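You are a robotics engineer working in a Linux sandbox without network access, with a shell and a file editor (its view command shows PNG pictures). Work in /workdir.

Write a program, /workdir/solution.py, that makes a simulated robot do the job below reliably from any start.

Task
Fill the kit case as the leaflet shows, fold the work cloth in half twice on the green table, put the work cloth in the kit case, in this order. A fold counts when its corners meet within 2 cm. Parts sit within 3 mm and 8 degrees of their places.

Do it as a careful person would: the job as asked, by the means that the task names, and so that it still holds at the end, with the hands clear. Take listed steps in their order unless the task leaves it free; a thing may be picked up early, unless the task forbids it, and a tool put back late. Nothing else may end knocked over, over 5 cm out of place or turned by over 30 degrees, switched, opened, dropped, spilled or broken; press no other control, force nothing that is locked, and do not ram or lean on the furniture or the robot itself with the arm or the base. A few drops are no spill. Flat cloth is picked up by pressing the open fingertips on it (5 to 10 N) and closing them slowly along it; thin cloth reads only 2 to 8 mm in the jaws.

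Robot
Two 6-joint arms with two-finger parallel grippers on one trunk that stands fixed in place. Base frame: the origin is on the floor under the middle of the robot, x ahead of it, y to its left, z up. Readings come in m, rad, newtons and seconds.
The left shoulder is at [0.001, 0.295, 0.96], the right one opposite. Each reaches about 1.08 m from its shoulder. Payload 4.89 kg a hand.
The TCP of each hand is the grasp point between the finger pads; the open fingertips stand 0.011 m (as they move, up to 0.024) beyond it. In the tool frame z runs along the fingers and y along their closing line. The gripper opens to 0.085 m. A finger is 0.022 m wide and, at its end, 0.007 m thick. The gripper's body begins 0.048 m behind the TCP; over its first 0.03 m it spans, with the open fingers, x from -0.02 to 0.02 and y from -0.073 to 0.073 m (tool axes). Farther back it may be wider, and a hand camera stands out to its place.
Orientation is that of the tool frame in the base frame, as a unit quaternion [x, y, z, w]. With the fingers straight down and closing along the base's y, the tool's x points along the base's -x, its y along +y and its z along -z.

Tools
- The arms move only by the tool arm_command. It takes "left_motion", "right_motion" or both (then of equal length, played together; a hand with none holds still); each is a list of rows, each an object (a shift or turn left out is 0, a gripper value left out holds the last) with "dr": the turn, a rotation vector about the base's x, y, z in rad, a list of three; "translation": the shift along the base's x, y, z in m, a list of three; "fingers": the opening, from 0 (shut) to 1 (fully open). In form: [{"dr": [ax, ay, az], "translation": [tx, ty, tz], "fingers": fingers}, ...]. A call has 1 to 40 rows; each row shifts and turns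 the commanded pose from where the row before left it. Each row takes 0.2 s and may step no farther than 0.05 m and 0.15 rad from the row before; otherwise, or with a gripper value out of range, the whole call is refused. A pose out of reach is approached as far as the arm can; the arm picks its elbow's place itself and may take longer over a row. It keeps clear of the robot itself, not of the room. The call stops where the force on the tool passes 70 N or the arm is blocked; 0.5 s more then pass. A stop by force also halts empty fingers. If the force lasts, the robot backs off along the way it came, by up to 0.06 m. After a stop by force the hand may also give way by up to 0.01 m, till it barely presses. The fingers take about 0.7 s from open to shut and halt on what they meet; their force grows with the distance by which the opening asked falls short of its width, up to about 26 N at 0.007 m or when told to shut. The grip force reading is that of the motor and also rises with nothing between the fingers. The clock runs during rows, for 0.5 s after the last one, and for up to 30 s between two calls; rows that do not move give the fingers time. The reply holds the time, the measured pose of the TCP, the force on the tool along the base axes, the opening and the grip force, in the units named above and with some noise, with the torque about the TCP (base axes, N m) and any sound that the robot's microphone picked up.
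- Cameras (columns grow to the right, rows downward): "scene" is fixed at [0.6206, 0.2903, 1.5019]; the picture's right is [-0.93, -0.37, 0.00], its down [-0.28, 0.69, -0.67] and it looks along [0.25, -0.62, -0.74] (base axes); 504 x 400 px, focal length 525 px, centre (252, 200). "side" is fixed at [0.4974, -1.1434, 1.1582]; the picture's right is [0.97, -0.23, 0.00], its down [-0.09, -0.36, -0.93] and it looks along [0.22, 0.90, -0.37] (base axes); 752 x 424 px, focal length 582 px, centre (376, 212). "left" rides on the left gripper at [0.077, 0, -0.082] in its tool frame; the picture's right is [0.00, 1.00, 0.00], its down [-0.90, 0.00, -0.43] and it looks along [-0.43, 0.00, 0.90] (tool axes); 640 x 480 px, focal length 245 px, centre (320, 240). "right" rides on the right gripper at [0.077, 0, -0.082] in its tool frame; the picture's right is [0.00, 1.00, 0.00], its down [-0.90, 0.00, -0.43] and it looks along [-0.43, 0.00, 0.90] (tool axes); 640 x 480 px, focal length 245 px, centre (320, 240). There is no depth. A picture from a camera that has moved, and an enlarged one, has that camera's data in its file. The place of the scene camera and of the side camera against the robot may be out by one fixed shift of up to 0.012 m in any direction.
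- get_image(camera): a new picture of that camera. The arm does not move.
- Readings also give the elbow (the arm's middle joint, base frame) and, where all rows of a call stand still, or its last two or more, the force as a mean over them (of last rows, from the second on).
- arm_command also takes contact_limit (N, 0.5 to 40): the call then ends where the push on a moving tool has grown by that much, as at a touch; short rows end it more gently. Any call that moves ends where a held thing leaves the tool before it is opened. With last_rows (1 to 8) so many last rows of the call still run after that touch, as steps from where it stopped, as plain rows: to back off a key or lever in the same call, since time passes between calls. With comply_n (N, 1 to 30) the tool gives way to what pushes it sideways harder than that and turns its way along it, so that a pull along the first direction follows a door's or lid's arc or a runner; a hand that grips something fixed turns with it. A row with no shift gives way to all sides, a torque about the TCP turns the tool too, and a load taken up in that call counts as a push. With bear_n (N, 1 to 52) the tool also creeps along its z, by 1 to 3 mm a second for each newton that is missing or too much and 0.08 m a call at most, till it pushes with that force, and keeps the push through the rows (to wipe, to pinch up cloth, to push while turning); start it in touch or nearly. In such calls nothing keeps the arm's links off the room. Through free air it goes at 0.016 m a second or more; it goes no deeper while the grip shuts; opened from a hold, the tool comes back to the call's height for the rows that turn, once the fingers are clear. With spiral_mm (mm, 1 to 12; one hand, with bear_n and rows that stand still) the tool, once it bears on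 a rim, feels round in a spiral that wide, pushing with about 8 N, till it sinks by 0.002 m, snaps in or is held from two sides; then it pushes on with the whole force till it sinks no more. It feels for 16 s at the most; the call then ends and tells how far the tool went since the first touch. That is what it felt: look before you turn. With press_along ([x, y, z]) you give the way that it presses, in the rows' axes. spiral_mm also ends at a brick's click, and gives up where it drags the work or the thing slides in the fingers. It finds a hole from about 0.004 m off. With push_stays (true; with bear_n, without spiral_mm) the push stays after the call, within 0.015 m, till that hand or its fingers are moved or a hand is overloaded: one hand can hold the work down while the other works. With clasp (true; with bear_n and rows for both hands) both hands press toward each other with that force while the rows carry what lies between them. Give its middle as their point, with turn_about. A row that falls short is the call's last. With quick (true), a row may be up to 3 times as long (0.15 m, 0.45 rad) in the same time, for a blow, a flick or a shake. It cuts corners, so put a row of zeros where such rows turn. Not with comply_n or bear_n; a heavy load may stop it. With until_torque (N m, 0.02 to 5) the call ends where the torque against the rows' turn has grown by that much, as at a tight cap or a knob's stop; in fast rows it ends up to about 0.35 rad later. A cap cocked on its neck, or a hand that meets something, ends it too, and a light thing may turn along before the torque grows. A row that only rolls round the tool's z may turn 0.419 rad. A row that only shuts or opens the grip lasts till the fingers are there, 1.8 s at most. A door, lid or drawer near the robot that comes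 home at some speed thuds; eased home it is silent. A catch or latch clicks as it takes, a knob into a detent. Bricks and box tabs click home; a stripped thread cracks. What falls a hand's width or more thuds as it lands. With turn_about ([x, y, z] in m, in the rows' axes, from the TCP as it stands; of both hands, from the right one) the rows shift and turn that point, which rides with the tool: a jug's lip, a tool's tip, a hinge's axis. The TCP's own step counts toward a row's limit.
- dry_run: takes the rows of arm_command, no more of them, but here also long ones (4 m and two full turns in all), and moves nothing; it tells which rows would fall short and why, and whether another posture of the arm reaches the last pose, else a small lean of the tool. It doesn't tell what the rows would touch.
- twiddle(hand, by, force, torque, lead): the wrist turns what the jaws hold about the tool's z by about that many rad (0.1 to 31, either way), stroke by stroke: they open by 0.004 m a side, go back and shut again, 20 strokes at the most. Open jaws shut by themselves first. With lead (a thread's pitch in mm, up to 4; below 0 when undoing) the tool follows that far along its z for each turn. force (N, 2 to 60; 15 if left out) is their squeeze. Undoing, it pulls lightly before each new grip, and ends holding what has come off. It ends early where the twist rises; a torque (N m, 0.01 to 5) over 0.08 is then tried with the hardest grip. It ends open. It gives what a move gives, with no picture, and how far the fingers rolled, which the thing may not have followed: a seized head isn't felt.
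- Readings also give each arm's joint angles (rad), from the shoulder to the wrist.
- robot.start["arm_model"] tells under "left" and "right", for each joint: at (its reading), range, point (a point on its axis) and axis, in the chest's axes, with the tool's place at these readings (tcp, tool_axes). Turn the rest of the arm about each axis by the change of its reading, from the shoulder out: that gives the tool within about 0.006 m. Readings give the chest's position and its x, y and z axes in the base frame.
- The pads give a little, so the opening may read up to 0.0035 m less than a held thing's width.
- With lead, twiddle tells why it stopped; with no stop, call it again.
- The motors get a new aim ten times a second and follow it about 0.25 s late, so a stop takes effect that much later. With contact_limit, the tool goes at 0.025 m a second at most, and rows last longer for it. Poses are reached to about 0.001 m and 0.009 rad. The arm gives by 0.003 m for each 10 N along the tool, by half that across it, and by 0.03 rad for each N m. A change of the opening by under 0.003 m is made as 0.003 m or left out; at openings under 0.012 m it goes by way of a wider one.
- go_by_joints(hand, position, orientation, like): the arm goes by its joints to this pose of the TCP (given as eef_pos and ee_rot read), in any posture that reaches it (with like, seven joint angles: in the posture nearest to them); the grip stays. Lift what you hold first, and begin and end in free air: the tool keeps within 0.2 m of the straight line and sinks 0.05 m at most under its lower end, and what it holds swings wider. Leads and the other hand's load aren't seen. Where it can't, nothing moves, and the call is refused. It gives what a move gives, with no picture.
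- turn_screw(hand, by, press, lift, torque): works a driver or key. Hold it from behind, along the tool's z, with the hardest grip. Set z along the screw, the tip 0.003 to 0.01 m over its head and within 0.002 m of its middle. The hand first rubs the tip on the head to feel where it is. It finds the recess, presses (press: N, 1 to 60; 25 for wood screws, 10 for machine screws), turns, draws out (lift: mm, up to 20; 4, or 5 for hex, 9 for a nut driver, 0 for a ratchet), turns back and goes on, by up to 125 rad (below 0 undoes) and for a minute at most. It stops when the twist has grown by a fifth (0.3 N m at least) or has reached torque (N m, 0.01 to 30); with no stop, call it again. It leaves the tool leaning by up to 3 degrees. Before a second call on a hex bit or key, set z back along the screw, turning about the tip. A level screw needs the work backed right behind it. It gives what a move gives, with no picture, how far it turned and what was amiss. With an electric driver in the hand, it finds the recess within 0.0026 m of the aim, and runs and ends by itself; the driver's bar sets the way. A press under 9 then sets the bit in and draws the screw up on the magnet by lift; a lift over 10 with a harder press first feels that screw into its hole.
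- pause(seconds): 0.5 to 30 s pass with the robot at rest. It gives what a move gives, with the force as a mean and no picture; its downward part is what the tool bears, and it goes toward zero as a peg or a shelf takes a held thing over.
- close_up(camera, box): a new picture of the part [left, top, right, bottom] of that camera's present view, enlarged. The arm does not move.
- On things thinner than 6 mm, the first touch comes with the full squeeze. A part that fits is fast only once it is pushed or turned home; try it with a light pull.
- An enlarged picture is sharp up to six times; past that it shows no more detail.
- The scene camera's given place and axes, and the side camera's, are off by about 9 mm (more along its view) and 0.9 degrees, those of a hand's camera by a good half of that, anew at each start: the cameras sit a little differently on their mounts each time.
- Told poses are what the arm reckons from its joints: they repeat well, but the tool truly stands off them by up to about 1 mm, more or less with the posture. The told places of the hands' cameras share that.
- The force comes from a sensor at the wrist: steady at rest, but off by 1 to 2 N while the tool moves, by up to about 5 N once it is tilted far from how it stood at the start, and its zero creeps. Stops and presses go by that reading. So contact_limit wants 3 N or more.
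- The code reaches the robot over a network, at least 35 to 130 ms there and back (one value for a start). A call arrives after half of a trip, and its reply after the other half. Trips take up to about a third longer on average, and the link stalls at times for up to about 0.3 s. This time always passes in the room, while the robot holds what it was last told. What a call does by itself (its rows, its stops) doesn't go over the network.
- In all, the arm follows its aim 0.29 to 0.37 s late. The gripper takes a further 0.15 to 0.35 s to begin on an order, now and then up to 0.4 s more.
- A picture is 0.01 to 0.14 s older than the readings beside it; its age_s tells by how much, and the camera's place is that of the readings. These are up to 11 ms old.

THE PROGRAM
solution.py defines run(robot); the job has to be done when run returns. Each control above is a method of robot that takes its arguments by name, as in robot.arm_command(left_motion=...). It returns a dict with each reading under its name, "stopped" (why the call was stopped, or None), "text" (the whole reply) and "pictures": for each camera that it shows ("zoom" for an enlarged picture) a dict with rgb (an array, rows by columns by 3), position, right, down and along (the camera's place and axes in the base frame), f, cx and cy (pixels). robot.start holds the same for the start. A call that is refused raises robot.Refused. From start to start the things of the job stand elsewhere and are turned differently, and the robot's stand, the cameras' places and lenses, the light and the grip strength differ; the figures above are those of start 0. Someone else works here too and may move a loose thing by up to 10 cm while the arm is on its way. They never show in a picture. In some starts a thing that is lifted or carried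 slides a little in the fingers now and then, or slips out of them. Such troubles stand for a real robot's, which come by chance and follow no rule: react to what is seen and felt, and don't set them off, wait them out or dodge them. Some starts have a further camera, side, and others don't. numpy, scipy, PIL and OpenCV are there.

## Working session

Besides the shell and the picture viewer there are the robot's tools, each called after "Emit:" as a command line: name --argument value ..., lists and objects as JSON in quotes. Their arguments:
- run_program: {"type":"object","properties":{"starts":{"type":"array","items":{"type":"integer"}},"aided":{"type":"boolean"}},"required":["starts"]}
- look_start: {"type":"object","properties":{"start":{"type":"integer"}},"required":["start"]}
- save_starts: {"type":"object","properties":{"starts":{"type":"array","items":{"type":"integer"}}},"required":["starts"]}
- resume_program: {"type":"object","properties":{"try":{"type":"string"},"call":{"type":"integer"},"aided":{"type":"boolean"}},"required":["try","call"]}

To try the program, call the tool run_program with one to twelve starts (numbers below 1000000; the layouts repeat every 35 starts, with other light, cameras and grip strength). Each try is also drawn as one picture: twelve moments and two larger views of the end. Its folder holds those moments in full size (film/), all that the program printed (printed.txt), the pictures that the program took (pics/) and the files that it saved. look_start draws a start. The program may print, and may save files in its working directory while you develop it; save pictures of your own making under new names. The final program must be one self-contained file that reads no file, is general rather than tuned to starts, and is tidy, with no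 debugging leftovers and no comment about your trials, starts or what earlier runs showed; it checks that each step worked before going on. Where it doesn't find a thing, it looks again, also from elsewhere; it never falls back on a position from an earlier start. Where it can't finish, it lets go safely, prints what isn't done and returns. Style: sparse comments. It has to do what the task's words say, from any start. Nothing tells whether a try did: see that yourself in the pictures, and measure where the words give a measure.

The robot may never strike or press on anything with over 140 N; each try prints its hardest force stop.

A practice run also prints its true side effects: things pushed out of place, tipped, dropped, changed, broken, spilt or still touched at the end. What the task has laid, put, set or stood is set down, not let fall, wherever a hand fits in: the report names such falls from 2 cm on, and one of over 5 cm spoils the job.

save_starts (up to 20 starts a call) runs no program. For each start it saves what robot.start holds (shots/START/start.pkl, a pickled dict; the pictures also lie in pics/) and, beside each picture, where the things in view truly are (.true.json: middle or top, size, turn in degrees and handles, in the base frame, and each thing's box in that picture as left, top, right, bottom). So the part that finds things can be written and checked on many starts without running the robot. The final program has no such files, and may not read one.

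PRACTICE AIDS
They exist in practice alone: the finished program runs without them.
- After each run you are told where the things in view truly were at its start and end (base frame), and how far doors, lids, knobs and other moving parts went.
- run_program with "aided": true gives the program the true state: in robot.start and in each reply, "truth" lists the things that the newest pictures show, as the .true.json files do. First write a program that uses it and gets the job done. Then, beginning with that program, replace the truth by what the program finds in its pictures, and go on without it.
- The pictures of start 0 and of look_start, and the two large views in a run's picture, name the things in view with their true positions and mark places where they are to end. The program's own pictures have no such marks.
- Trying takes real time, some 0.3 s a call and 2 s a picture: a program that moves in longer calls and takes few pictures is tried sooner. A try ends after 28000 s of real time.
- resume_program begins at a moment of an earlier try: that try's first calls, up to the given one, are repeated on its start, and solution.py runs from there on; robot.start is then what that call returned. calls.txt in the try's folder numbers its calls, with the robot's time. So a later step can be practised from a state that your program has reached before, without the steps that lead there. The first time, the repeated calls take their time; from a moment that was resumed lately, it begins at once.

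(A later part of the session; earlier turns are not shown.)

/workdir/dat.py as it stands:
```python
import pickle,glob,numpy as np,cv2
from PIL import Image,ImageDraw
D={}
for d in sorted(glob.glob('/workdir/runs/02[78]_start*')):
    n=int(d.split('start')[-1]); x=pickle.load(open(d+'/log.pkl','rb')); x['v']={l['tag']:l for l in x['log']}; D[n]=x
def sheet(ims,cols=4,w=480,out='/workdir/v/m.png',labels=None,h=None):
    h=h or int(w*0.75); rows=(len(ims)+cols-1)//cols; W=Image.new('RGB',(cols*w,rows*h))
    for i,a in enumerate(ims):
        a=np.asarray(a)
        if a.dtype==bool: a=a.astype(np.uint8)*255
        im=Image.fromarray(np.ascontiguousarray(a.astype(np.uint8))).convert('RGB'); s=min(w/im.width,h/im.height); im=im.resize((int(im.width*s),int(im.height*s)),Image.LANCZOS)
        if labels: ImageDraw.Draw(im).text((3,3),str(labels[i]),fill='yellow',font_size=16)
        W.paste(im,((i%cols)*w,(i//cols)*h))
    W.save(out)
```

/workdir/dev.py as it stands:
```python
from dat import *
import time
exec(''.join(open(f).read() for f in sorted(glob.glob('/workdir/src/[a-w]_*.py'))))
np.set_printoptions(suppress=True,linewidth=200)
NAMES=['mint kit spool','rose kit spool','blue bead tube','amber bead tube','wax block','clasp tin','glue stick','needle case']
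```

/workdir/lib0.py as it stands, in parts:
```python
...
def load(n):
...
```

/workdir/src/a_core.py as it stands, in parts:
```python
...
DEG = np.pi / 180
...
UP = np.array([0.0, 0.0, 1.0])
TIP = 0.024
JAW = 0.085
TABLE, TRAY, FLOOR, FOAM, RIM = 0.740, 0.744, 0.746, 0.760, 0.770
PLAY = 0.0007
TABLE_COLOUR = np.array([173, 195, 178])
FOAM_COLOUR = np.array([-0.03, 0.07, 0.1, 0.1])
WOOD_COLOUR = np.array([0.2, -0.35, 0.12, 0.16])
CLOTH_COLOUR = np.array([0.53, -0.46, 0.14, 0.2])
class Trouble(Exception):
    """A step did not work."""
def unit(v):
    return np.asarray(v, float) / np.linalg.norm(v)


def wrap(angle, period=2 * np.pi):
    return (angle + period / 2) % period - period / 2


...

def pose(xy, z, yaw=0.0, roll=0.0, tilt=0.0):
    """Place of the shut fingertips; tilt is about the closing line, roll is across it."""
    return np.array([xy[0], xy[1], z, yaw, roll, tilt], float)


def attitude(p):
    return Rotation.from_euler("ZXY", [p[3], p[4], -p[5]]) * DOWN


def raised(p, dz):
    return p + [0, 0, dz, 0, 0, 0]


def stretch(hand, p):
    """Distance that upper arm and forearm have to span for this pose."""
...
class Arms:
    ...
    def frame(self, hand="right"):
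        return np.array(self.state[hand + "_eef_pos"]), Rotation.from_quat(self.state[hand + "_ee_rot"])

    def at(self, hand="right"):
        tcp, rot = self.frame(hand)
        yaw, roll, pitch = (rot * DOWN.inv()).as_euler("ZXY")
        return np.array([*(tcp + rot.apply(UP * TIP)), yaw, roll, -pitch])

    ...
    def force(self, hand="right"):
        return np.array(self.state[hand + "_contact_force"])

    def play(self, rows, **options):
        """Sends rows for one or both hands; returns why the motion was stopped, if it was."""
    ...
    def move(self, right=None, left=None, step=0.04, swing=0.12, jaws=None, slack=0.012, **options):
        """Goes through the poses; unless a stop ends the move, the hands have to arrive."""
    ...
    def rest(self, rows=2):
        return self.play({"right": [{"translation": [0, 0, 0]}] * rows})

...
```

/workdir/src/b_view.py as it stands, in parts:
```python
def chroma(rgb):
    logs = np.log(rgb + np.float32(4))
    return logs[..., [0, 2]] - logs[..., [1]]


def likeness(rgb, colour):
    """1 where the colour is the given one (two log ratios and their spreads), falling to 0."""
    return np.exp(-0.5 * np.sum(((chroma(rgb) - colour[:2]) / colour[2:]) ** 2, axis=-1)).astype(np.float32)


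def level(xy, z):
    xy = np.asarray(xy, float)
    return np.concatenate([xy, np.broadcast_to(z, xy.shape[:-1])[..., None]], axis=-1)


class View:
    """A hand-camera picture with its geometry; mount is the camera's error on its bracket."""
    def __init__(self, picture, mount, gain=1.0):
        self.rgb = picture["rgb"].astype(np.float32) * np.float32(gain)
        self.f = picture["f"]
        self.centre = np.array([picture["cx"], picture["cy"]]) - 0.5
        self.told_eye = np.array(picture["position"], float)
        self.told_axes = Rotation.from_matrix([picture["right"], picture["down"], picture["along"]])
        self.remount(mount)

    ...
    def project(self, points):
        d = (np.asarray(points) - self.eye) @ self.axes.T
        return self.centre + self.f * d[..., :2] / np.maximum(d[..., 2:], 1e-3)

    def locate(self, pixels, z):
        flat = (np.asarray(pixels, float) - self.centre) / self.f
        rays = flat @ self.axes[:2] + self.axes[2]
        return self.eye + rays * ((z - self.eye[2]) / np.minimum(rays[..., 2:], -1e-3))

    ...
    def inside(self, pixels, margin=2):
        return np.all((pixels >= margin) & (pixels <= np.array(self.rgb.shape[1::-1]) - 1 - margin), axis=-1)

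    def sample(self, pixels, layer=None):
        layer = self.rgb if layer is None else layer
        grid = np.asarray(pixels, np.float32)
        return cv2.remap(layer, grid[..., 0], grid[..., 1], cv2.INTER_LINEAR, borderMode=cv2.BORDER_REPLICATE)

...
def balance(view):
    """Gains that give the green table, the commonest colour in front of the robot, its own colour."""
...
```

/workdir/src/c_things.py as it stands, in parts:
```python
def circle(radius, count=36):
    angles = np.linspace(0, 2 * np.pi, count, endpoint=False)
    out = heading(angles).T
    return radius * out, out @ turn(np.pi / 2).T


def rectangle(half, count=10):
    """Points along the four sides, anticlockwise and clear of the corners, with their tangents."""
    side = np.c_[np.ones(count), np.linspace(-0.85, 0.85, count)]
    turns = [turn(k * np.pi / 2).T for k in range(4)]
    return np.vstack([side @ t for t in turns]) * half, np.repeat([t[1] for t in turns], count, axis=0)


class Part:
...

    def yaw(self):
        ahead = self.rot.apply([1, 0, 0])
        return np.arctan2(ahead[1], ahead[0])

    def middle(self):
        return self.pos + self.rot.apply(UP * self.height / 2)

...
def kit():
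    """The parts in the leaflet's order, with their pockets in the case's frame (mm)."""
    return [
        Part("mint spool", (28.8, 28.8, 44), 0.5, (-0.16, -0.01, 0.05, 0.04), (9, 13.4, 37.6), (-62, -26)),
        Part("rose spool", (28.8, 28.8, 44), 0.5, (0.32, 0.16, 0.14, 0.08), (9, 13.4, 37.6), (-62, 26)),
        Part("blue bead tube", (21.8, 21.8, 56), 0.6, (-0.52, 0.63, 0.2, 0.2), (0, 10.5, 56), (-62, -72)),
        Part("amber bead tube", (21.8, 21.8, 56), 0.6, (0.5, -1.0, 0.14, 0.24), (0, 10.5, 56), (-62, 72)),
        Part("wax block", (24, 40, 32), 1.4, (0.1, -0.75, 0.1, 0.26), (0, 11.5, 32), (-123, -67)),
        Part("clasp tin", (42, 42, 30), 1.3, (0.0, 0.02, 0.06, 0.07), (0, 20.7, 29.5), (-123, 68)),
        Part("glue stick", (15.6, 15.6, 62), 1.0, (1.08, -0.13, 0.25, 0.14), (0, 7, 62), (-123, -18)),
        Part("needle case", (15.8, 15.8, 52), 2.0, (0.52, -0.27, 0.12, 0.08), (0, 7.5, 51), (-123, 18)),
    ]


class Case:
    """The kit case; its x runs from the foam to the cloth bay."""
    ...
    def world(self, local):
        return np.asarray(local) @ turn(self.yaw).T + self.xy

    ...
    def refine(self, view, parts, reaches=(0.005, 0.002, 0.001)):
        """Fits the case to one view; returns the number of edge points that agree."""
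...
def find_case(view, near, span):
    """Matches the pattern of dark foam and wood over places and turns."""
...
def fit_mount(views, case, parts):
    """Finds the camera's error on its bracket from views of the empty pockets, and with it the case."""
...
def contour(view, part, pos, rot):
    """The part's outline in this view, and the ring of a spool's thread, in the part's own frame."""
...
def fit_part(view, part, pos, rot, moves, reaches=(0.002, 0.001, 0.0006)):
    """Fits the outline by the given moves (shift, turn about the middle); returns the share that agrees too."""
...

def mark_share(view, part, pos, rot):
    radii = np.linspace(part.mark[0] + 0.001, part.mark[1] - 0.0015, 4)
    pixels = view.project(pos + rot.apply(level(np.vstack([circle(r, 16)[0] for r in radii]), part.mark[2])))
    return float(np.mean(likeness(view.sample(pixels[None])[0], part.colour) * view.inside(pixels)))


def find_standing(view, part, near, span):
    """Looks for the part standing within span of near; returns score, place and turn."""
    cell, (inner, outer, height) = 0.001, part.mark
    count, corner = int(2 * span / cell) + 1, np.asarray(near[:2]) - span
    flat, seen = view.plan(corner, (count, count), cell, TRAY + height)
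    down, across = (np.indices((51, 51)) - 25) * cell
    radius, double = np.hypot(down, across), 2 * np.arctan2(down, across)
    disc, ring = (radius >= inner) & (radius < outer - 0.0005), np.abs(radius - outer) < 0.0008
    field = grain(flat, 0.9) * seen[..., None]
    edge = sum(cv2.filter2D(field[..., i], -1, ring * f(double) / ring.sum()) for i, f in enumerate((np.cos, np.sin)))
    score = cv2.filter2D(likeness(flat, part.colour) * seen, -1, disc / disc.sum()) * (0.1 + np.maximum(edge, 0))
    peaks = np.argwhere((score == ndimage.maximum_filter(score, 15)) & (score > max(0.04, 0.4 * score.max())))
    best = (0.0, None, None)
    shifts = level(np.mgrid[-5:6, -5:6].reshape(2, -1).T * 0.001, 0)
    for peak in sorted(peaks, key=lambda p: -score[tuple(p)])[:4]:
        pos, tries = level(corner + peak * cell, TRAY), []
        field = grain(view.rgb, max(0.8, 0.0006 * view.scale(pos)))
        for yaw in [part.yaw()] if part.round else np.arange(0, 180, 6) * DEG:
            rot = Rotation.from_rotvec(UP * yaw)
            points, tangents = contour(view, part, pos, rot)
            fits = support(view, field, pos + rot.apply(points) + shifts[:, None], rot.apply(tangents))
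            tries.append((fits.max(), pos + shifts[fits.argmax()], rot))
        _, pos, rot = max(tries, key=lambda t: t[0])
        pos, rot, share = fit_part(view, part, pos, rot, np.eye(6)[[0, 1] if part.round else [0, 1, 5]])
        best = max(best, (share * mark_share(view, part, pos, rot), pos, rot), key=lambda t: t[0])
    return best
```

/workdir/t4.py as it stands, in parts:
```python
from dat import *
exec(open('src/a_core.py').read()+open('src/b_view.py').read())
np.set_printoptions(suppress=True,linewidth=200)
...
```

View /workdir/v/m.png

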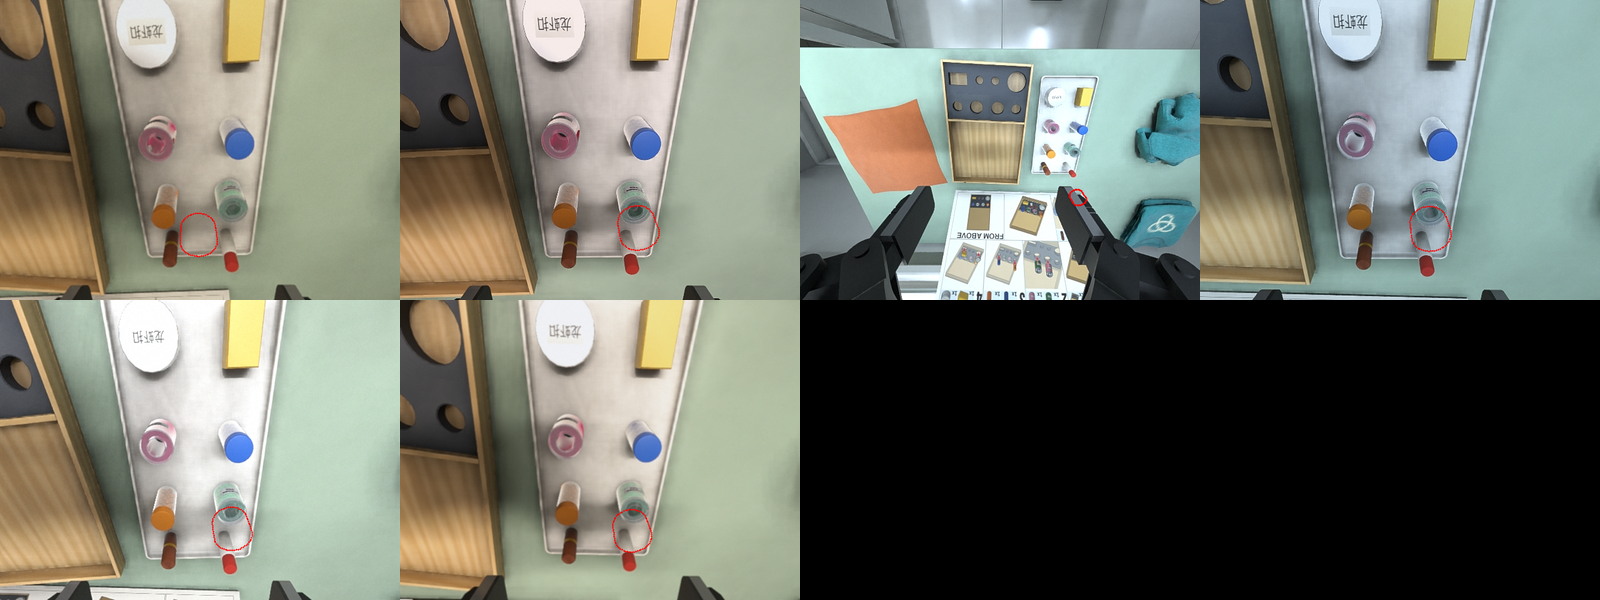

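```bash
cd /workdir && python3 - <<'E'
s=open('src/b_view.py').read()
s=s.replace("""        self.rgb = picture["rgb"].astype(np.float32) * np.float32(gain)
""","""        self.rgb = np.minimum(picture["rgb"] * np.float32(gain), np.float32(255 * np.min(gain)))
""")
open('src/b_view.py','w').write(s)
s=open('src/c_things.py').read()
s=s.replace('''def mark_share(view, part, pos, rot):
    radii = np.linspace(part.mark[0] + 0.001, part.mark[1] - 0.0015, 4)
    pixels = view.project(pos + rot.apply(level(np.vstack([circle(r, 16)[0] for r in radii]), part.mark[2])))
    return float(np.mean(likeness(view.sample(pixels[None])[0], part.colour) * view.inside(pixels)))
''','''def mark_share(view, part, pos, rot):
    """How much the part's top looks as it should; the grey tin is known by the lettering on its lid."""
    radii = np.linspace(part.mark[0] + 0.001, part.mark[1] - 0.0015, 8)
    pixels = view.project(pos + rot.apply(level([circle(r, 32)[0] for r in radii], part.mark[2])))
    rgb = view.sample(pixels)
    share = np.mean(likeness(rgb, part.colour) * view.inside(pixels) * (rgb.max(axis=-1) > 35))
    if part.colour[0] == 0:
        ink, paper = np.percentile(rgb[:3, :, 1], [8, 85])
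        share *= np.clip((1 - ink / (paper + 1) - 0.1) / 0.15, 0, 1) * (np.percentile(rgb[5:, :, 1], 10) > 0.4 * paper)
    return float(share)
''')
s=s.replace('''        pos, rot, share = fit_part(view, part, pos, rot, np.eye(6)[[0, 1] if part.round else [0, 1, 5]])
''','''        pos = view.locate(view.project(pos + UP * part.height / 2), ground(view, part, pos) + part.height / 2)
        pos, rot, share = fit_part(view, part, pos - UP * part.height / 2, rot, SLIDE[:2] if part.round else SLIDE)
''')
s=s.replace('''def find_standing(''','''def ground(view, part, pos):
    """Height of what the part rests on, told by the colour beside its foot."""
    ring = circle(part.half.max() + 0.002)[0]
    ring = ring[ring @ unit((view.eye - pos)[:2]) > 0]
    rgb = view.sample(view.project(pos + level(ring, 0))[None])[0]
    shares = {TRAY: likeness(rgb, TRAY_COLOUR), TABLE: likeness(rgb, np.r_[chroma(TABLE_COLOUR), 0.05, 0.05]),
              FLOOR: likeness(rgb, WOOD_COLOUR), TABLE + 0.002: likeness(rgb, CLOTH_COLOUR)}
    return max(shares, key=lambda z: shares[z].mean())


def find_standing(''')
open('src/c_things.py','w').write(s)
s=open('src/a_core.py').read()
s=s.replace("FOAM_COLOUR =","TRAY_COLOUR = np.array([0.0, 0.0, 0.06, 0.06])\nFOAM_COLOUR =")
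s=s.replace("PLAY = 0.0007\n","PLAY = 0.0007\nSLIDE = np.eye(6)[[0, 1, 5]]\n")
open('src/a_core.py','w').write(s)
E
cat > src/d_cell.py <<'E'


class Cell(Arms):
    """The robot with its right hand camera and what it knows of the table."""

    PARK = pose((0.45, 0.3), 1.05)

    def __init__(self, robot):
        super().__init__(robot)
        self.mount, self.gain = np.zeros(6), 1.0
        self.parts, self.case = kit(), None

    def look(self, point=None, half=0.1):
        """A picture from the resting hand, enlarged to half metres either side of the point."""
        self.rest()
        if point is None:
            return View(self.robot.get_image(camera="right")["pictures"]["right"], self.mount, self.gain)
        tcp, rot = self.frame()
        lens = self.robot.start["pictures"]["right"]
        axes = np.array([lens["right"], lens["down"], lens["along"]])
        axes = (rot * Rotation.from_quat(self.robot.start["right_ee_rot"]).inv()).apply(axes)
        d = axes @ (point - tcp - rot.apply(CAMERA)) - self.mount[:3]
        size = np.array(lens["rgb"].shape[1::-1]) / 2
        box = size * np.clip(half * lens["f"] / max(d[2], 0.05) / size[0], 1 / 6, 1)
        middle = np.clip(size + lens["f"] * d[:2] / max(d[2], 0.05), box, 2 * size - box)
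        reply = self.robot.close_up(camera="right", box=[int(v) for v in np.r_[middle - box, middle + box]])
        return View(reply["pictures"]["zoom"], self.mount, self.gain)

    def travel(self, goal, height=0.87, **options):
        """Goes up, across at a safe height, and down to the goal."""
        now = self.at()
        height = max(height, min(now[2], goal[2]))
        way = [raised(p, max(0, height - p[2])) for p in (now, goal)]
        way = way[int(now[2] > height - 0.002):] + [goal] * int(goal[2] < height - 0.002)
        return self.move(way, **options)

    def reaching(self, xy, heights, yaw, limit=0.795):
        """The smallest tilt with which the right hand gets to these heights above xy, or None."""
        for tilt in np.arange(0, 31, 3) * DEG:
            if all(stretch("right", pose(xy, z, yaw, 0, tilt)) < limit for z in heights):
                return tilt
        return None

    def survey(self):
        """Finds the case from high up, and calibrates the camera on its pockets."""
        self.move(left=self.PARK, right=pose((0.70, -0.27), 1.05), jaws=JAW)
        for spot in ((0.70, -0.27), (0.72, -0.05), (0.68, -0.45), (0.66, -0.2)):
            self.travel(pose(spot, 1.05))
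            self.gain = 1.0
            self.gain = balance(self.look())
            self.case = find_case(self.look(), (0.8, spot[1]), 0.3)
            if self.case and self.calibrate():
                return
        raise Trouble("the kit case was not found")

    def calibrate(self):
        foam, views = self.case.world(Case.FOAM_MIDDLE), []
        for yaw, z, tilt in ((-60, 0.87, 0), (0, 0.95, 20), (120, 0.88, -15), (60, 0.85, 0)):
            self.move(pose(foam, z, yaw * DEG, 0, tilt * DEG))
            views.append(self.look(level(foam, FOAM), 0.14))
        fitted = fit_mount(views, self.case, self.parts)
        if fitted:
            self.mount, self.case = fitted
        return bool(fitted)

    def check_case(self, view):
        """Fits the case anew; if it is not where it was, searches the view for it."""
        case = Case(self.case.xy, self.case.yaw)
        if case.refine(view, self.parts, (0.002, 0.001)) < 45:
            case = find_case(view, self.case.xy, 0.13)
            if not case or case.refine(view, self.parts) < 45:
                return False
        self.case = case
        return True

    def relocate_case(self):
        for z, aside in ((0.95, 0.0), (1.02, 0.05), (1.02, -0.08)):
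            self.travel(pose(self.case.world((-0.05, aside)), z))
            if self.check_case(self.look(level(self.case.world((-0.05, 0)), FOAM), 0.25)):
                return
        raise Trouble("the kit case was lost from sight")
E
cat > src/e_kit.py <<'E'


def finger_gap(p, width, obstacles):
    """Least distance from the fingers, opened to this width, to the points."""
    d = attitude(p).inv().apply(obstacles - p[:3]) + UP * tip_rise(width)
    thickness = 0.007 + np.clip(-d[:, 2] - 0.03, 0, 0.02)
    across = np.maximum(width / 2 - np.abs(d[:, 1]), np.abs(d[:, 1]) - width / 2 - thickness)
    out = np.c_[np.abs(d[:, 0]) - 0.011, across, d[:, 2]]
    return np.min(np.linalg.norm(np.maximum(out, 0), axis=1) + np.minimum(out.max(axis=1), 0))


class Filler:
    """Moves the parts from the tray to their pockets."""

    CARRY = 0.822

    def __init__(self, cell):
        self.cell = cell
        self.held = None

    def run(self):
        cell = self.cell
        self.find_all()
        for part in cell.parts:
            for _ in range(5):
                if self.pick(part) and self.place(part):
                    break
            else:
                raise Trouble(f"the {part.name} is not in its pocket")

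    def find_all(self):
        cell = self.cell
        middle = cell.case.world((0, 0.2))
        for shift in ((0, 0), (-0.03, 0.08), (0, -0.1), (0.03, 0.02)):
            missing = [part for part in cell.parts if part.pos is None]
            if not missing:
                break
            cell.travel(pose(middle + shift + [-0.02, 0], 1.0, 0, 0, 5 * DEG))
            view = cell.look(level(middle + shift, RIM), 0.22)
            for part in missing:
                score, pos, rot = find_standing(view, part, middle + shift, 0.17)
                if score > 0.2:
                    part.pos, part.rot = pos, rot
        else:
            raise Trouble("not all parts were found")
        square = next(part for part in cell.parts if not part.round)
        for part in cell.parts:
            if part.round:
                part.rot = Rotation.from_rotvec(UP * wrap(square.yaw(), np.pi / 2))

    def obstacles(self, part):
        case = self.cell.case
        edges = [rectangle(half, 40)[0] + middle for half, middle in
                 ((Case.FOAM_HALF, Case.FOAM_MIDDLE), (Case.HALF, 0), ((0.089, 0.095), Case.BAY))]
        points = [level(case.world(np.vstack(edges)), z) for z in (RIM, RIM - 0.005)]
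        for other in self.cell.parts:
            if other is not part:
                rim = (circle(other.half[0], 24) if other.round else rectangle(other.half))[0]
                points += [other.pos + other.rot.apply(level(rim, z)) for z in np.linspace(0, other.height, 7)]
        return np.vstack(points)

    def plan_grip(self, part):
        """The grip with most room for the fingers both at the part and at its pocket."""
        cell, obstacles, width = self.cell, self.obstacles(part), 2 * part.half[0]
        pocket, spin = cell.case.world(part.pocket), cell.case.yaw - part.yaw()
        depth = min(0.026, part.height - 0.013) - tip_rise(width)
        if part.round:
            grips = [(yaw, yaw + wrap(spin)) for yaw in cell.case.yaw - wrap(spin) + np.arange(-90, 121, 15) * DEG]
        else:
            start = wrap(part.yaw() + np.pi / 2, np.pi)
            grips = [(yaw, cell.case.yaw + end) for yaw in (start, start + np.pi) for end in (-np.pi / 2, np.pi / 2)
                     if yaw < 2.3]
        best = None
        for yaw, end in grips:
            tilts = [cell.reaching(xy, (z + depth, self.CARRY + depth), angle)
                     for xy, z, angle in ((part.pos, part.pos[2], yaw), (pocket, FLOOR, end))]
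            if None in tilts:
                continue
            grip = pose(part.pos, part.pos[2] + depth, yaw, 0, max(tilts))
            room = min(finger_gap(grip, width + 0.014, obstacles) - 0.002,
                       finger_gap(pose(pocket, FLOOR + depth, end, 0, max(tilts)), width + 0.005, obstacles))
            worth = min(room, 0.005) - 0.004 * max(tilts) - 0.0005 * abs(yaw - 0.8) - 0.0002 * abs(end + 0.1 - yaw)
            if best is None or worth > best[0]:
                best = (worth, grip, end)
        if best is None:
            raise Trouble(f"the {part.name} is out of reach")
        return best[1:]

    def spot(self, part, span):
        """Looks for the part from where the hand is; says whether it was seen."""
        view = self.cell.look(part.middle(), span + 0.04)
        score, pos, rot = find_standing(view, part, part.pos, span)
        if score > 0.25:
            part.pos, part.rot = pos, rot
        return score > 0.25

    def search(self, part):
        cell, centre = self.cell, part.pos[:2]
        for z, shift, span in ((0.95, (0, 0), 0.13), (1.0, (-0.06, 0.06), 0.2), (1.0, (-0.06, -0.08), 0.25)):
            xy = np.minimum(centre + shift, [0.8, 0.1])
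            cell.travel(pose(xy, z, 0, 0, cell.reaching(xy, [z], 0) or 0), jaws=JAW)
            if self.spot(part, span):
                return
        raise Trouble(f"the {part.name} was not found")

    def pick(self, part):
        cell, width = self.cell, 2 * part.half[0]
        for _ in range(5):
            grip, self.end = self.plan_grip(part)
            cell.travel(raised(grip, 0.82 - grip[2]), 0.835, jaws=width + 0.014)
            if not self.spot(part, 0.03):
                self.search(part)
            elif np.linalg.norm(part.pos[:2] - grip[:2]) < 0.008:
                break
        else:
            return False
        grip[:2] = part.pos[:2]
        if not part.round:
            grip[3] += wrap(part.yaw() + np.pi / 2 - grip[3], np.pi)
        cell.move(raised(grip, part.pos[2] + part.height + 0.012 - grip[2]))
        touched = cell.move(grip, step=0.01, contact_limit=6)
        if touched or not self.spot(part, 0.012) or np.linalg.norm(part.pos[:2] - grip[:2]) > 0.003:
            cell.move(raised(grip, 0.83 - grip[2]))
            return False
        cell.grip([width + 0.003, width - 0.008, width - 0.008])
        if abs(cell.width() - width + 0.001) > 0.004:
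            cell.grip([width + 0.014])
            cell.move(raised(grip, 0.83 - grip[2]))
            return False
        tcp, rot = cell.frame()
        self.held = rot.inv().apply(part.pos - tcp) * [1, 0, 1], rot.inv() * part.rot
        self.grip = grip
        return True

    def carried(self):
        tcp, rot = self.cell.frame()
        return tcp + rot.apply(self.held[0]), rot * self.held[1]

    def aim(self, part, z):
        """The hand's pose that holds the part upright with its foot at z over its pocket."""
        case = self.cell.case
        axis, now = self.held[1].apply(UP), self.cell.at()
        yaw = self.end if part.round else now[3] + wrap(case.yaw - yaw_of(self.carried()[1]) + self.end - now[3], np.pi)
        if not part.round:
            yaw = self.end + wrap(case.yaw - yaw_of(attitude(pose((0, 0), 0, self.end, 0, now[5])) * self.held[1]), np.pi)
        p = pose(case.world(part.pocket), z, yaw, 0, -np.arctan2(axis[0], -axis[2]) * self.SIGN)
        p[:3] += attitude(p).apply(UP * TIP - self.held[0])
        return p

    def place(self, part):
        cell, width = self.cell, 2 * part.half[0]
        over = self.aim(part, FOAM + 0.012)
        stop = cell.travel(over, over[2] + self.CARRY - FOAM - 0.012, step=0.03)
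        view = cell.look(level(cell.case.world(part.pocket), FOAM), 0.1)
        cell.check_case(view)
        pos, rot = self.carried()
        self.inspect(view, part, pos, rot)
        goal = self.aim(part, FOAM + 0.003)
        cell.move(goal, step=0.01)
        cell.rest()
        cell.move(goal)
        cell.move(raised(goal, -0.02), step=0.004, contact_limit=5)
        if self.carried()[0][2] > FLOOR + 0.004:
            cell.play({"right": [{"translation": [0, 0, 0]}] * 4}, bear_n=8, spiral_mm=4, press_along=[0, 0, -1])
        if self.carried()[0][2] > FLOOR + 0.004:
            raise Trouble("stuck")
        cell.grip([width + 0.005])
        cell.move(raised(cell.at(), 0.83 - cell.at()[2]), step=0.02)
        part.pos, part.rot = level(cell.case.world(part.pocket), FLOOR), Rotation.from_rotvec(UP * cell.case.yaw)
        part.seated = True
        return True

    def inspect(self, view, part, pos, rot):
        axes = self.cell.frame()[1].as_matrix().T
        return fit_part(view, part, pos, rot, np.array([[*axes[0], 0, 0, 0], [*axes[2], 0, 0, 0], [0, 0, 0, *axes[1]]]))
E
python3 - <<'E'
s=open('/workdir/src/e_kit.py').read()
a=s.index("        case = self.cell.case\n        axis, now"); b=s.index("        p[:3] += attitude(p)")
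s=s[:a]+'''        case, axis = self.cell.case, self.held[1].apply(UP)
        p = pose(case.world(part.pocket), z, self.end, 0, np.arctan2(-axis[0], -axis[2]))
        if not part.round:
            p[3] += wrap(case.yaw - yaw_of(attitude(p) * self.held[1]), np.pi)
'''+s[b:]
s=s.replace("part.yaw()","yaw_of(part.rot)").replace("square.yaw()","yaw_of(square.rot)")
open('/workdir/src/e_kit.py','w').write(s)
s=open('/workdir/src/c_things.py').read()
a=s.index("    def yaw(self):"); b=s.index("    def middle(self)")
s=(s[:a]+s[b:]).replace("part.yaw()","yaw_of(part.rot)")
open('/workdir/src/c_things.py','w').write(s)
s=open('/workdir/src/a_core.py').read()
s=s.replace("JAW = 0.085\n","JAW = 0.085\nCAMERA = np.array([0.077, 0.0, -0.082])\n")
s=s.replace('''def pose(''','''def yaw_of(rot):
    ahead = rot.apply([1, 0, 0])
    return np.arctan2(ahead[1], ahead[0])


def tip_rise(width):
    """How far the fingertips draw back from their shut place at this opening."""
    return 0.013 * (width / JAW) ** 2


def pose(''')
open('/workdir/src/a_core.py','w').write(s)
E
cat > src/x_log.py <<'E'


import pickle, time
np.set_printoptions(suppress=True, linewidth=200)
NAMES = dict(zip([p.name for p in kit()], ['mint kit spool','rose kit spool','blue bead tube','amber bead tube','wax block','clasp tin','glue stick','needle case']))
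class Spy:
    def __init__(s, robot):
        s.robot = robot; s.start = robot.start; s.Refused = robot.Refused; s.T = {}; s.log = []; s.take(robot.start); s.n = 0; s.last = robot.start; s.tag = ''
    def take(s, r):
        t = r.get('truth')
        if t:
            t = t['things'] if isinstance(t, dict) else t
            s.T.update({x['name'] + ('_top' if 'top' in x else ''): x for x in t})
    def __getattr__(s, name):
        def call(**kw):
            r = getattr(s.robot, name)(**kw); s.take(r); s.n += 1
            if 'right_eef_pos' in r: s.last = r
            if name in ('get_image', 'close_up'):
                s.log.append(dict(n=s.n, tag=s.tag, pic=list(r['pictures'].values())[0], T=dict(s.T), state={k: v for k, v in s.last.items() if k.startswith(('right_', 'left_'))}, held=getattr(SPY, 'filler', None) and SPY.filler.held))
            if name == 'arm_command' and (r['stopped'] or 'spiral_mm' in kw):
                print('   [%d] stop:' % s.n, r['stopped'], np.round(r['right_contact_force'], 1), r['text'][:260].replace('\n', ' ') if 'spiral_mm' in kw or 'changed by' not in str(r['stopped']) else '')
            return r
        return call
def hook(cls, name, after=None, before=None):
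    old = getattr(cls, name)
    def new(self, *a, **k):
        if before: before(self, *a, **k)
        r = old(self, *a, **k)
        if after: after(self, r, *a, **k)
        return r
    setattr(cls, name, new)
def mm(x): return np.round(np.array(x) * 1e3, 1)
def tru(part):
    t = SPY.T.get(NAMES[part.name]); return t
def err(part, pos, rot):
    t = tru(part)
    return (mm(pos + rot.apply(UP * part.height / 2) - t['centre']), 'tilt', t['tilt']) if t else ''
def settag(t): SPY.tag = t
hook(Cell, 'survey', lambda s, r: print('mount', mm(s.mount[:3]), 'case', s.case.xy.round(4), round(s.case.yaw / DEG, 1)))
hook(Cell, 'check_case', lambda s, r, v: print('   case', r, mm(s.case.xy - s._c.xy), round((s.case.yaw - s._c.yaw) / DEG, 2)), lambda s, v: setattr(s, '_c', s.case))
hook(Filler, 'pick', lambda s, r, p: print('  pick', r, 'w', mm(s.cell.width()), *([mm(s.held[0]), np.round(s.grip[3:] / DEG), round(s.end / DEG)] if r else [])), lambda s, p: (print(p.name, '[%d]' % SPY.n), settag('pick ' + p.name)))
hook(Filler, 'spot', lambda s, r, p, span: print('   spot', span, r, *err(p, p.pos, p.rot)))
hook(Filler, 'place', lambda s, r, p: print('  place', r), lambda s, p: settag('place ' + p.name))
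def insp(s, r, view, part, pos, rot):
    inv = s.cell.frame()[1].inv()
    print('   held: model', *err(part, pos, rot), 'fit shift', mm(inv.apply(r[0] - pos)), 'turn', round(inv.apply((r[1] * rot.inv()).as_rotvec())[1] / DEG, 1), 'share', round(r[2], 2), 'w', mm(s.cell.width()))
hook(Filler, 'inspect', insp)
def gripnote(s, widths, *a, **k):
    f = getattr(SPY, 'filler', None)
    if f and f.held is not None and SPY.tag.startswith('place') and len(widths) == 1:
        part = next(p for p in s.parts if p.name == SPY.tag[6:]); print('   seat', mm(f.carried()[0] - level(s.case.world(part.pocket), FLOOR)), s.force().round(1))
hook(Arms, 'grip', None, gripnote)
E
cat > src/x_kit.py <<'E'
def run(robot):
    global SPY
    SPY = Spy(robot); cell = Cell(SPY); SPY.filler = Filler(cell)
    try:
        cell.survey(); SPY.filler.run()
        cell.travel(pose(cell.case.world((-0.05, 0)), 0.92), jaws=JAW); cell.look(level(cell.case.world(Case.FOAM_MIDDLE), FOAM), 0.15)
    except Trouble as e:
        print('TROUBLE', e)
    finally:
        pickle.dump(dict(log=SPY.log, mount=cell.mount, gain=cell.gain), open('log.pkl', 'wb'))
E
cat > mk.sh <<'E'
#!/bin/sh
cd /workdir; cat src/[a-w]_*.py src/x_log.py src/x_$1.py > solution.py; python3 -c "import solution"
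E
chmod +x mk.sh; ./mk.sh kit; python3 - <<'E'
from solution import *
p=pose((0,0),0,0.7,0,0.3); axis=attitude(p).inv().apply(UP); print(np.arctan2(-axis[0],-axis[2]))
E
```

```text
0.3
```

Emit:
run_program --starts '[0]' --aided true

```text
start 0: the program crashed; ended at 30 s after 21 calls; force stops 0; side effects: none; picture: runs/029_start0/film.png
truly, at the start (base frame, m): kit case middle [0.79, -0.303, 0.755], turned -85.0 degrees; amber bead tube middle [0.814, -0.135, 0.772], turned -90.0 degrees; rose kit spool middle [0.75, -0.135, 0.766], turned -90.0 degrees; mint kit spool middle [0.815, -0.069, 0.766], turned -90.0 degrees; blue bead tube middle [0.751, -0.069, 0.772], turned -90.0 degrees; clasp tin middle [0.678, -0.133, 0.759], turned -90.0 degrees; needle case middle [0.872, -0.135, 0.77], turned -90.0 degrees; glue stick middle [0.873, -0.069, 0.775], turned -90.0 degrees; wax block middle [0.679, -0.066, 0.76], turned 0.0 degrees; work cloth middle [0.831, -0.6, 0.741], its own corners [[0.685, -0.477, 0.741], [0.706, -0.736, 0.741], [0.968, -0.719, 0.741], [0.947, -0.46, 0.741]], 100% lying open; green table top [0.9, -0.145, 0.74], turned -90.0 degrees; kit case top [0.854, -0.297, 0.746], turned -85.0 degrees; teal t-shirt middle [0.757, 0.217, 0.762], its own corners (two of the hem, then the upper outer ends) [[0.706, 0.21, 0.745], [0.725, 0.219, 0.742], [0.795, 0.16, 0.741], [0.673, 0.295, 0.741]], the middle of its top edge [0.805, 0.261, 0.742], 23% lying open; goods tray middle [0.769, -0.102, 0.746], turned -90.0 degrees
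truly, at the end (base frame, m): kit case middle [0.79, -0.303, 0.755], turned -85.0 degrees; amber bead tube middle [0.814, -0.135, 0.772], turned -90.0 degrees; rose kit spool middle [0.75, -0.135, 0.766], turned -90.0 degrees; mint kit spool middle [0.815, -0.069, 0.766], turned -90.0 degrees; blue bead tube middle [0.751, -0.069, 0.772], turned -90.0 degrees; clasp tin middle [0.678, -0.133, 0.759], turned -90.0 degrees; needle case middle [0.872, -0.135, 0.77], turned -90.0 degrees; glue stick middle [0.873, -0.069, 0.775], turned -90.0 degrees; wax block middle [0.679, -0.066, 0.76], turned 0.0 degrees; work cloth middle [0.831, -0.6, 0.741], its own corners [[0.685, -0.477, 0.741], [0.706, -0.736, 0.741], [0.968, -0.719, 0.741], [0.947, -0.46, 0.741]], 100% lying open; green table top [0.9, -0.145, 0.74], turned -90.0 degrees; kit case top [0.854, -0.297, 0.746], turned -85.0 degrees; goods tray middle [0.769, -0.102, 0.746], turned -90.0 degrees; kit leaflet middle [1.09, -0.18, 0.873], turned -91.0 degrees; teal t-shirt middle [0.757, 0.217, 0.762], its own corners (two of the hem, then the upper outer ends) [[0.706, 0.21, 0.745], [0.725, 0.219, 0.742], [0.795, 0.16, 0.741], [0.673, 0.295, 0.741]], the middle of its top edge [0.805, 0.261, 0.742], 23% lying open
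mount [-2.  -1.8 -4.9] case [ 0.7904 -0.3019] 5.3
Traceback (most recent call last):
  File "solution.py", line 814, in run
    cell.survey(); SPY.filler.run()
                   ~~~~~~~~~~~~~~^^
  File "solution.py", line 607, in run
    self.find_all()
    ~~~~~~~~~~~~~^^
  File "solution.py", line 625, in find_all
    score, pos, rot = find_standing(view, part, middle + shift, 0.17)
                      ~~~~~~~~~~~~~^^^^^^^^^^^^^^^^^^^^^^^^^^^^^^^^^^
  File "solution.py", line 502, in find_standing
    best = max(best, (share * mark_share(view, part, pos, rot), pos, rot), key=lambda t: t[0])
                              ~~~~~~~~~~^^^^^^^^^^^^^^^^^^^^^^
  File "solution.py", line 458, in mark_share
    pixels = view.project(pos + rot.apply(level([circle(r, 32)[0] for r in radii], part.mark[2])))
                                ~~~~~~~~~^^^^^^^^^^^^^^^^^^^^^^^^^^^^^^^^^^^^^^^^^^^^^^^^^^^^^^^^
  File "scipy/spatial/transform/_rotation.pyx", line 2580, in scipy.spatial.transform._rotation.Rotation.apply
ValueError: Expected input of shape (3,) or (P, 3), got (8, 32, 3).
```

```bash
cd /workdir && cat runs/029_start0/printed.txt
```

```text
mount [-2.  -1.8 -4.9] case [ 0.7904 -0.3019] 5.3
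Traceback (most recent call last):
  File "solution.py", line 814, in run
    cell.survey(); SPY.filler.run()
                   ~~~~~~~~~~~~~~^^
  File "solution.py", line 607, in run
    self.find_all()
    ~~~~~~~~~~~~~^^
  File "solution.py", line 625, in find_all
    score, pos, rot = find_standing(view, part, middle + shift, 0.17)
                      ~~~~~~~~~~~~~^^^^^^^^^^^^^^^^^^^^^^^^^^^^^^^^^^
  File "solution.py", line 502, in find_standing
    best = max(best, (share * mark_share(view, part, pos, rot), pos, rot), key=lambda t: t[0])
                              ~~~~~~~~~~^^^^^^^^^^^^^^^^^^^^^^
  File "solution.py", line 458, in mark_share
    pixels = view.project(pos + rot.apply(level([circle(r, 32)[0] for r in radii], part.mark[2])))
                                ~~~~~~~~~^^^^^^^^^^^^^^^^^^^^^^^^^^^^^^^^^^^^^^^^^^^^^^^^^^^^^^^^
  File "scipy/spatial/transform/_rotation.pyx", line 2580, in scipy.spatial.transform._rotation.Rotation.apply
ValueError: Expected input of shape (3,) or (P, 3), got (8, 32, 3).
```

```bash
cd /workdir && python3 - <<'E'
s=open('src/c_things.py').read()
s=s.replace("pixels = view.project(pos + rot.apply(level([circle(r, 32)[0] for r in radii], part.mark[2])))","pixels = view.project(pos + level([circle(r, 32)[0] for r in radii], part.mark[2]) @ rot.as_matrix().T)")
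open('src/c_things.py','w').write(s)
s=open('src/x_log.py').read()
s=s.replace("import pickle, time\n","import pickle, time, builtins\ndef print(*a):\n    with open('dbg.txt', 'a') as f: builtins.print(*a, file=f)\n")
open('src/x_log.py','w').write(s)
s=open('src/x_kit.py').read()
s=s.replace("print('TROUBLE', e)","print('TROUBLE', e); builtins.print('TROUBLE', e)")
open('src/x_kit.py','w').write(s)
E
./mk.sh kit; python3 t6.py | tail -8
```

```text
mint kit spool   min [ 0.31  0.22  0.3   0.26  0.43  0.42 -1.17] max [ 0.42  2.71  0.42  3.34  0.63  2.85 -0.08]
rose kit spool   min [ 0.36  0.45  0.49  0.39  0.51  0.25 -2.81] max [ 0.53  2.36  0.69  2.42  0.7   2.81 -0.2 ]
blue bead tube   min [ 0.18  0.24  0.64  0.37  0.77  0.4  -1.76] max [ 0.4   4.9   0.91  3.15  0.97  3.1  -0.8 ]
amber bead tube  min [ 0.03  0.53  0.64  0.68  0.69  0.35 -1.66] max [ 0.33  5.9   0.89  3.56  0.94  3.41 -0.9 ]
wax block        min [ 0.51  0.63  0.24  4.24  0.27  0.8  -2.82] max [ 0.94  2.82  0.58  6.67  0.71  2.81 -1.85]
clasp tin        min [ 0.11  0.81  0.23  0.41  0.64  0.37 -1.33] max [  0.84  14.58   0.62 191.9    0.87   2.91  -0.61]
glue stick       min [ 0.21  0.56  0.34  0.09  0.5   0.49 -4.93] max [0.53 4.04 0.44 4.49 0.74 4.29 0.51]
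needle case      min [ 0.29  0.45  0.45  0.16  0.66  0.24 -1.1 ] max [0.73 4.14 0.92 3.22 0.84 3.34 0.6 ]
```

Emit:
run_program --starts '[0]' --aided true

```text
start 0: the program ran to its end; ended at 76 s after 61 calls; force stops 0; side effects: none; picture: runs/030_start0/film.png
truly, at the start (base frame, m): kit case middle [0.79, -0.303, 0.755], turned -85.0 degrees; amber bead tube middle [0.814, -0.135, 0.772], turned -90.0 degrees; rose kit spool middle [0.75, -0.135, 0.766], turned -90.0 degrees; mint kit spool middle [0.815, -0.069, 0.766], turned -90.0 degrees; blue bead tube middle [0.751, -0.069, 0.772], turned -90.0 degrees; clasp tin middle [0.678, -0.133, 0.759], turned -90.0 degrees; needle case middle [0.872, -0.135, 0.77], turned -90.0 degrees; glue stick middle [0.873, -0.069, 0.775], turned -90.0 degrees; wax block middle [0.679, -0.066, 0.76], turned 0.0 degrees; work cloth middle [0.831, -0.6, 0.741], its own corners [[0.685, -0.477, 0.741], [0.706, -0.736, 0.741], [0.968, -0.719, 0.741], [0.947, -0.46, 0.741]], 100% lying open; green table top [0.9, -0.145, 0.74], turned -90.0 degrees; kit case top [0.854, -0.297, 0.746], turned -85.0 degrees; teal t-shirt middle [0.757, 0.217, 0.762], its own corners (two of the hem, then the upper outer ends) [[0.706, 0.21, 0.745], [0.725, 0.219, 0.742], [0.795, 0.16, 0.741], [0.673, 0.295, 0.741]], the middle of its top edge [0.805, 0.261, 0.742], 23% lying open; goods tray middle [0.769, -0.102, 0.746], turned -90.0 degrees
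truly, at the end (base frame, m): kit case middle [0.79, -0.303, 0.755], turned -85.0 degrees; amber bead tube middle [0.814, -0.135, 0.772], turned -90.0 degrees; rose kit spool middle [0.75, -0.135, 0.766], turned -90.0 degrees; mint kit spool middle [0.815, -0.069, 0.766], turned -90.0 degrees; blue bead tube middle [0.751, -0.069, 0.772], turned -90.0 degrees; clasp tin middle [0.678, -0.133, 0.759], turned -90.0 degrees; needle case middle [0.872, -0.135, 0.77], turned -90.0 degrees; glue stick middle [0.873, -0.069, 0.775], turned -90.0 degrees; wax block middle [0.679, -0.066, 0.76], turned 0.0 degrees; work cloth middle [0.831, -0.6, 0.741], its own corners [[0.685, -0.477, 0.741], [0.706, -0.736, 0.741], [0.968, -0.719, 0.741], [0.947, -0.46, 0.741]], 100% lying open; green table top [0.9, -0.145, 0.74], turned -90.0 degrees; kit case top [0.854, -0.297, 0.746], turned -85.0 degrees; goods tray middle [0.769, -0.102, 0.746], turned -90.0 degrees; kit leaflet middle [1.09, -0.18, 0.873], turned -91.0 degrees; teal t-shirt middle [0.757, 0.217, 0.762], its own corners (two of the hem, then the upper outer ends) [[0.706, 0.21, 0.745], [0.725, 0.219, 0.742], [0.795, 0.16, 0.741], [0.673, 0.295, 0.741]], the middle of its top edge [0.805, 0.261, 0.742], 23% lying open
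TROUBLE the mint spool is not in its pocket
```

```bash
cd /workdir && cat runs/030_start0/dbg.txt
```

```text
mount [-1.9 -2.1 -5. ] case [ 0.7904 -0.3019] 5.3
mint spool [21]
   spot 0.03 True [-0.1  0.8  0. ] tilt 0
   spot 0.012 False [-0.1  0.8  0. ] tilt 0
  pick False w 43.2
mint spool [29]
   spot 0.03 True [-0.1  0.8  0. ] tilt 0
   spot 0.012 False [-0.1  0.8  0. ] tilt 0
  pick False w 43.2
mint spool [37]
   spot 0.03 True [-0.1  0.8  0. ] tilt 0
   spot 0.012 False [-0.1  0.8  0. ] tilt 0
  pick False w 43.2
mint spool [45]
   spot 0.03 True [0.2 0.8 0. ] tilt 0
   spot 0.012 False [0.2 0.8 0. ] tilt 0
  pick False w 43.2
mint spool [53]
   spot 0.03 True [-0.   0.9  0. ] tilt 0
   spot 0.012 False [-0.   0.9  0. ] tilt 0
  pick False w 43.2
TROUBLE the mint spool is not in its pocket
```

```bash
cd /workdir && python3 - <<'E'
s=open('src/c_things.py').read()
s=s.replace("count, corner = int(2 * span / cell) + 1, np.asarray(near[:2]) - span","count, corner = int(2 * span / cell) + 51, np.asarray(near[:2]) - span - 25 * cell")
s=s.replace("""    peaks = np.argwhere((score == ndimage.maximum_filter(score, 15)) & (score > max(0.04, 0.4 * score.max())))
""","""    score = np.pad(score[25:-25, 25:-25], 25)
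    peaks = np.argwhere((score == ndimage.maximum_filter(score, 15)) & (score > max(0.04, 0.4 * score.max())))
""")
open('src/c_things.py','w').write(s)
E
cat >> dev.py <<'E'
def runlog(r,n):
    x=pickle.load(open(glob.glob(f'/workdir/runs/{r}_start{n}')[0]+'/log.pkl','rb'))
    for l in x['log']: l['v']=View(l['pic'],x['mount'],x['gain'])
    return x['log']
def draw(l,part,pos,rot,col=(255,255,0),im=None):
    v=l['v']; im=l['pic']['rgb'].copy() if im is None else im
    if pos is not None:
        for p in v.project(pos+rot.apply(contour(v,part,pos,rot)[0])): cv2.circle(im,tuple(np.round(p).astype(int).tolist()),1,col,-1)
    return im
E
cat > t9.py <<'E'
from dev import *
L=runlog('030',0); ims=[]; part=kit()[0]
for l in L[6:10]:
    c=np.array(l['T'][NAMES[0]]['centre']); s,pos,rot=find_standing(l['v'],part,c,0.012); print(l['n'],s,pos); ims.append(draw(l,part,pos,rot))
sheet(ims,4,480)
E
python3 t9.py
```

```text
21 0.3094638293981552 [ 0.81373219 -0.06825344  0.744     ]
24 0.39143178701400755 [ 0.81495987 -0.06819766  0.744     ]
28 0.06339621543884277 [ 0.81478938 -0.06816242  0.744     ]
32 0.4312622261047363 [ 0.81492944 -0.06819176  0.744     ]
```

View /workdir/v/m.png

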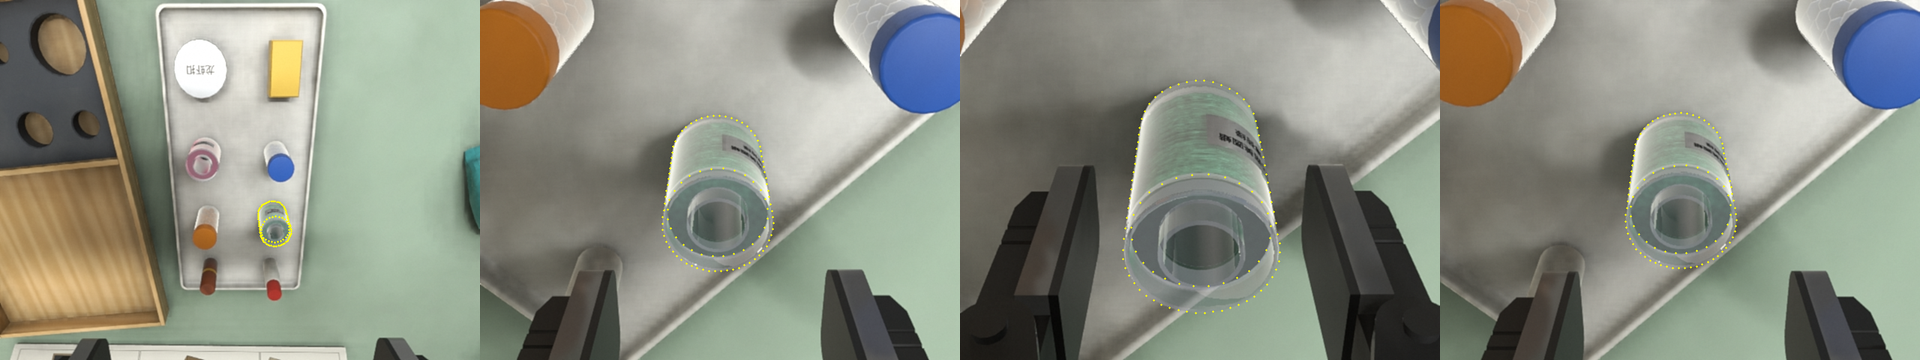

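```bash
cd /workdir && python3 - <<'E'
s=open('src/c_things.py').read()
s=s.replace("(-0.16, -0.01, 0.05, 0.04)","(-0.145, -0.005, 0.055, 0.04)")
open('src/c_things.py','w').write(s)
s=open('src/e_kit.py').read()
s=s.replace("if touched or not self.spot(part, 0.012) or np.linalg.norm(part.pos[:2] - grip[:2]) > 0.003:","if touched or not self.confirm(part):")
s=s.replace('''    def search(self''','''    def confirm(self, part):
        """Checks that the part is between the open fingers, and measures it once more."""
        view = self.cell.look(part.middle(), 0.055)
        part.pos, part.rot, share = fit_part(view, part, part.pos, part.rot, SLIDE[:2] if part.round else SLIDE)
        return share > 0.4

    def search(self''')
open('src/e_kit.py','w').write(s)
s=open('src/x_log.py').read()
s+='''hook(Filler, 'confirm', lambda s, r, p: print('   confirm', r, *err(p, p.pos, p.rot), 'share', round(LAST['fit'][2], 2)))
LAST = {}
_fit = fit_part
def fit_part(*a, **k):
    LAST['fit'] = _fit(*a, **k); return LAST['fit']
'''
open('src/x_log.py','w').write(s)
E
./mk.sh kit
```

```text
(no output)
```

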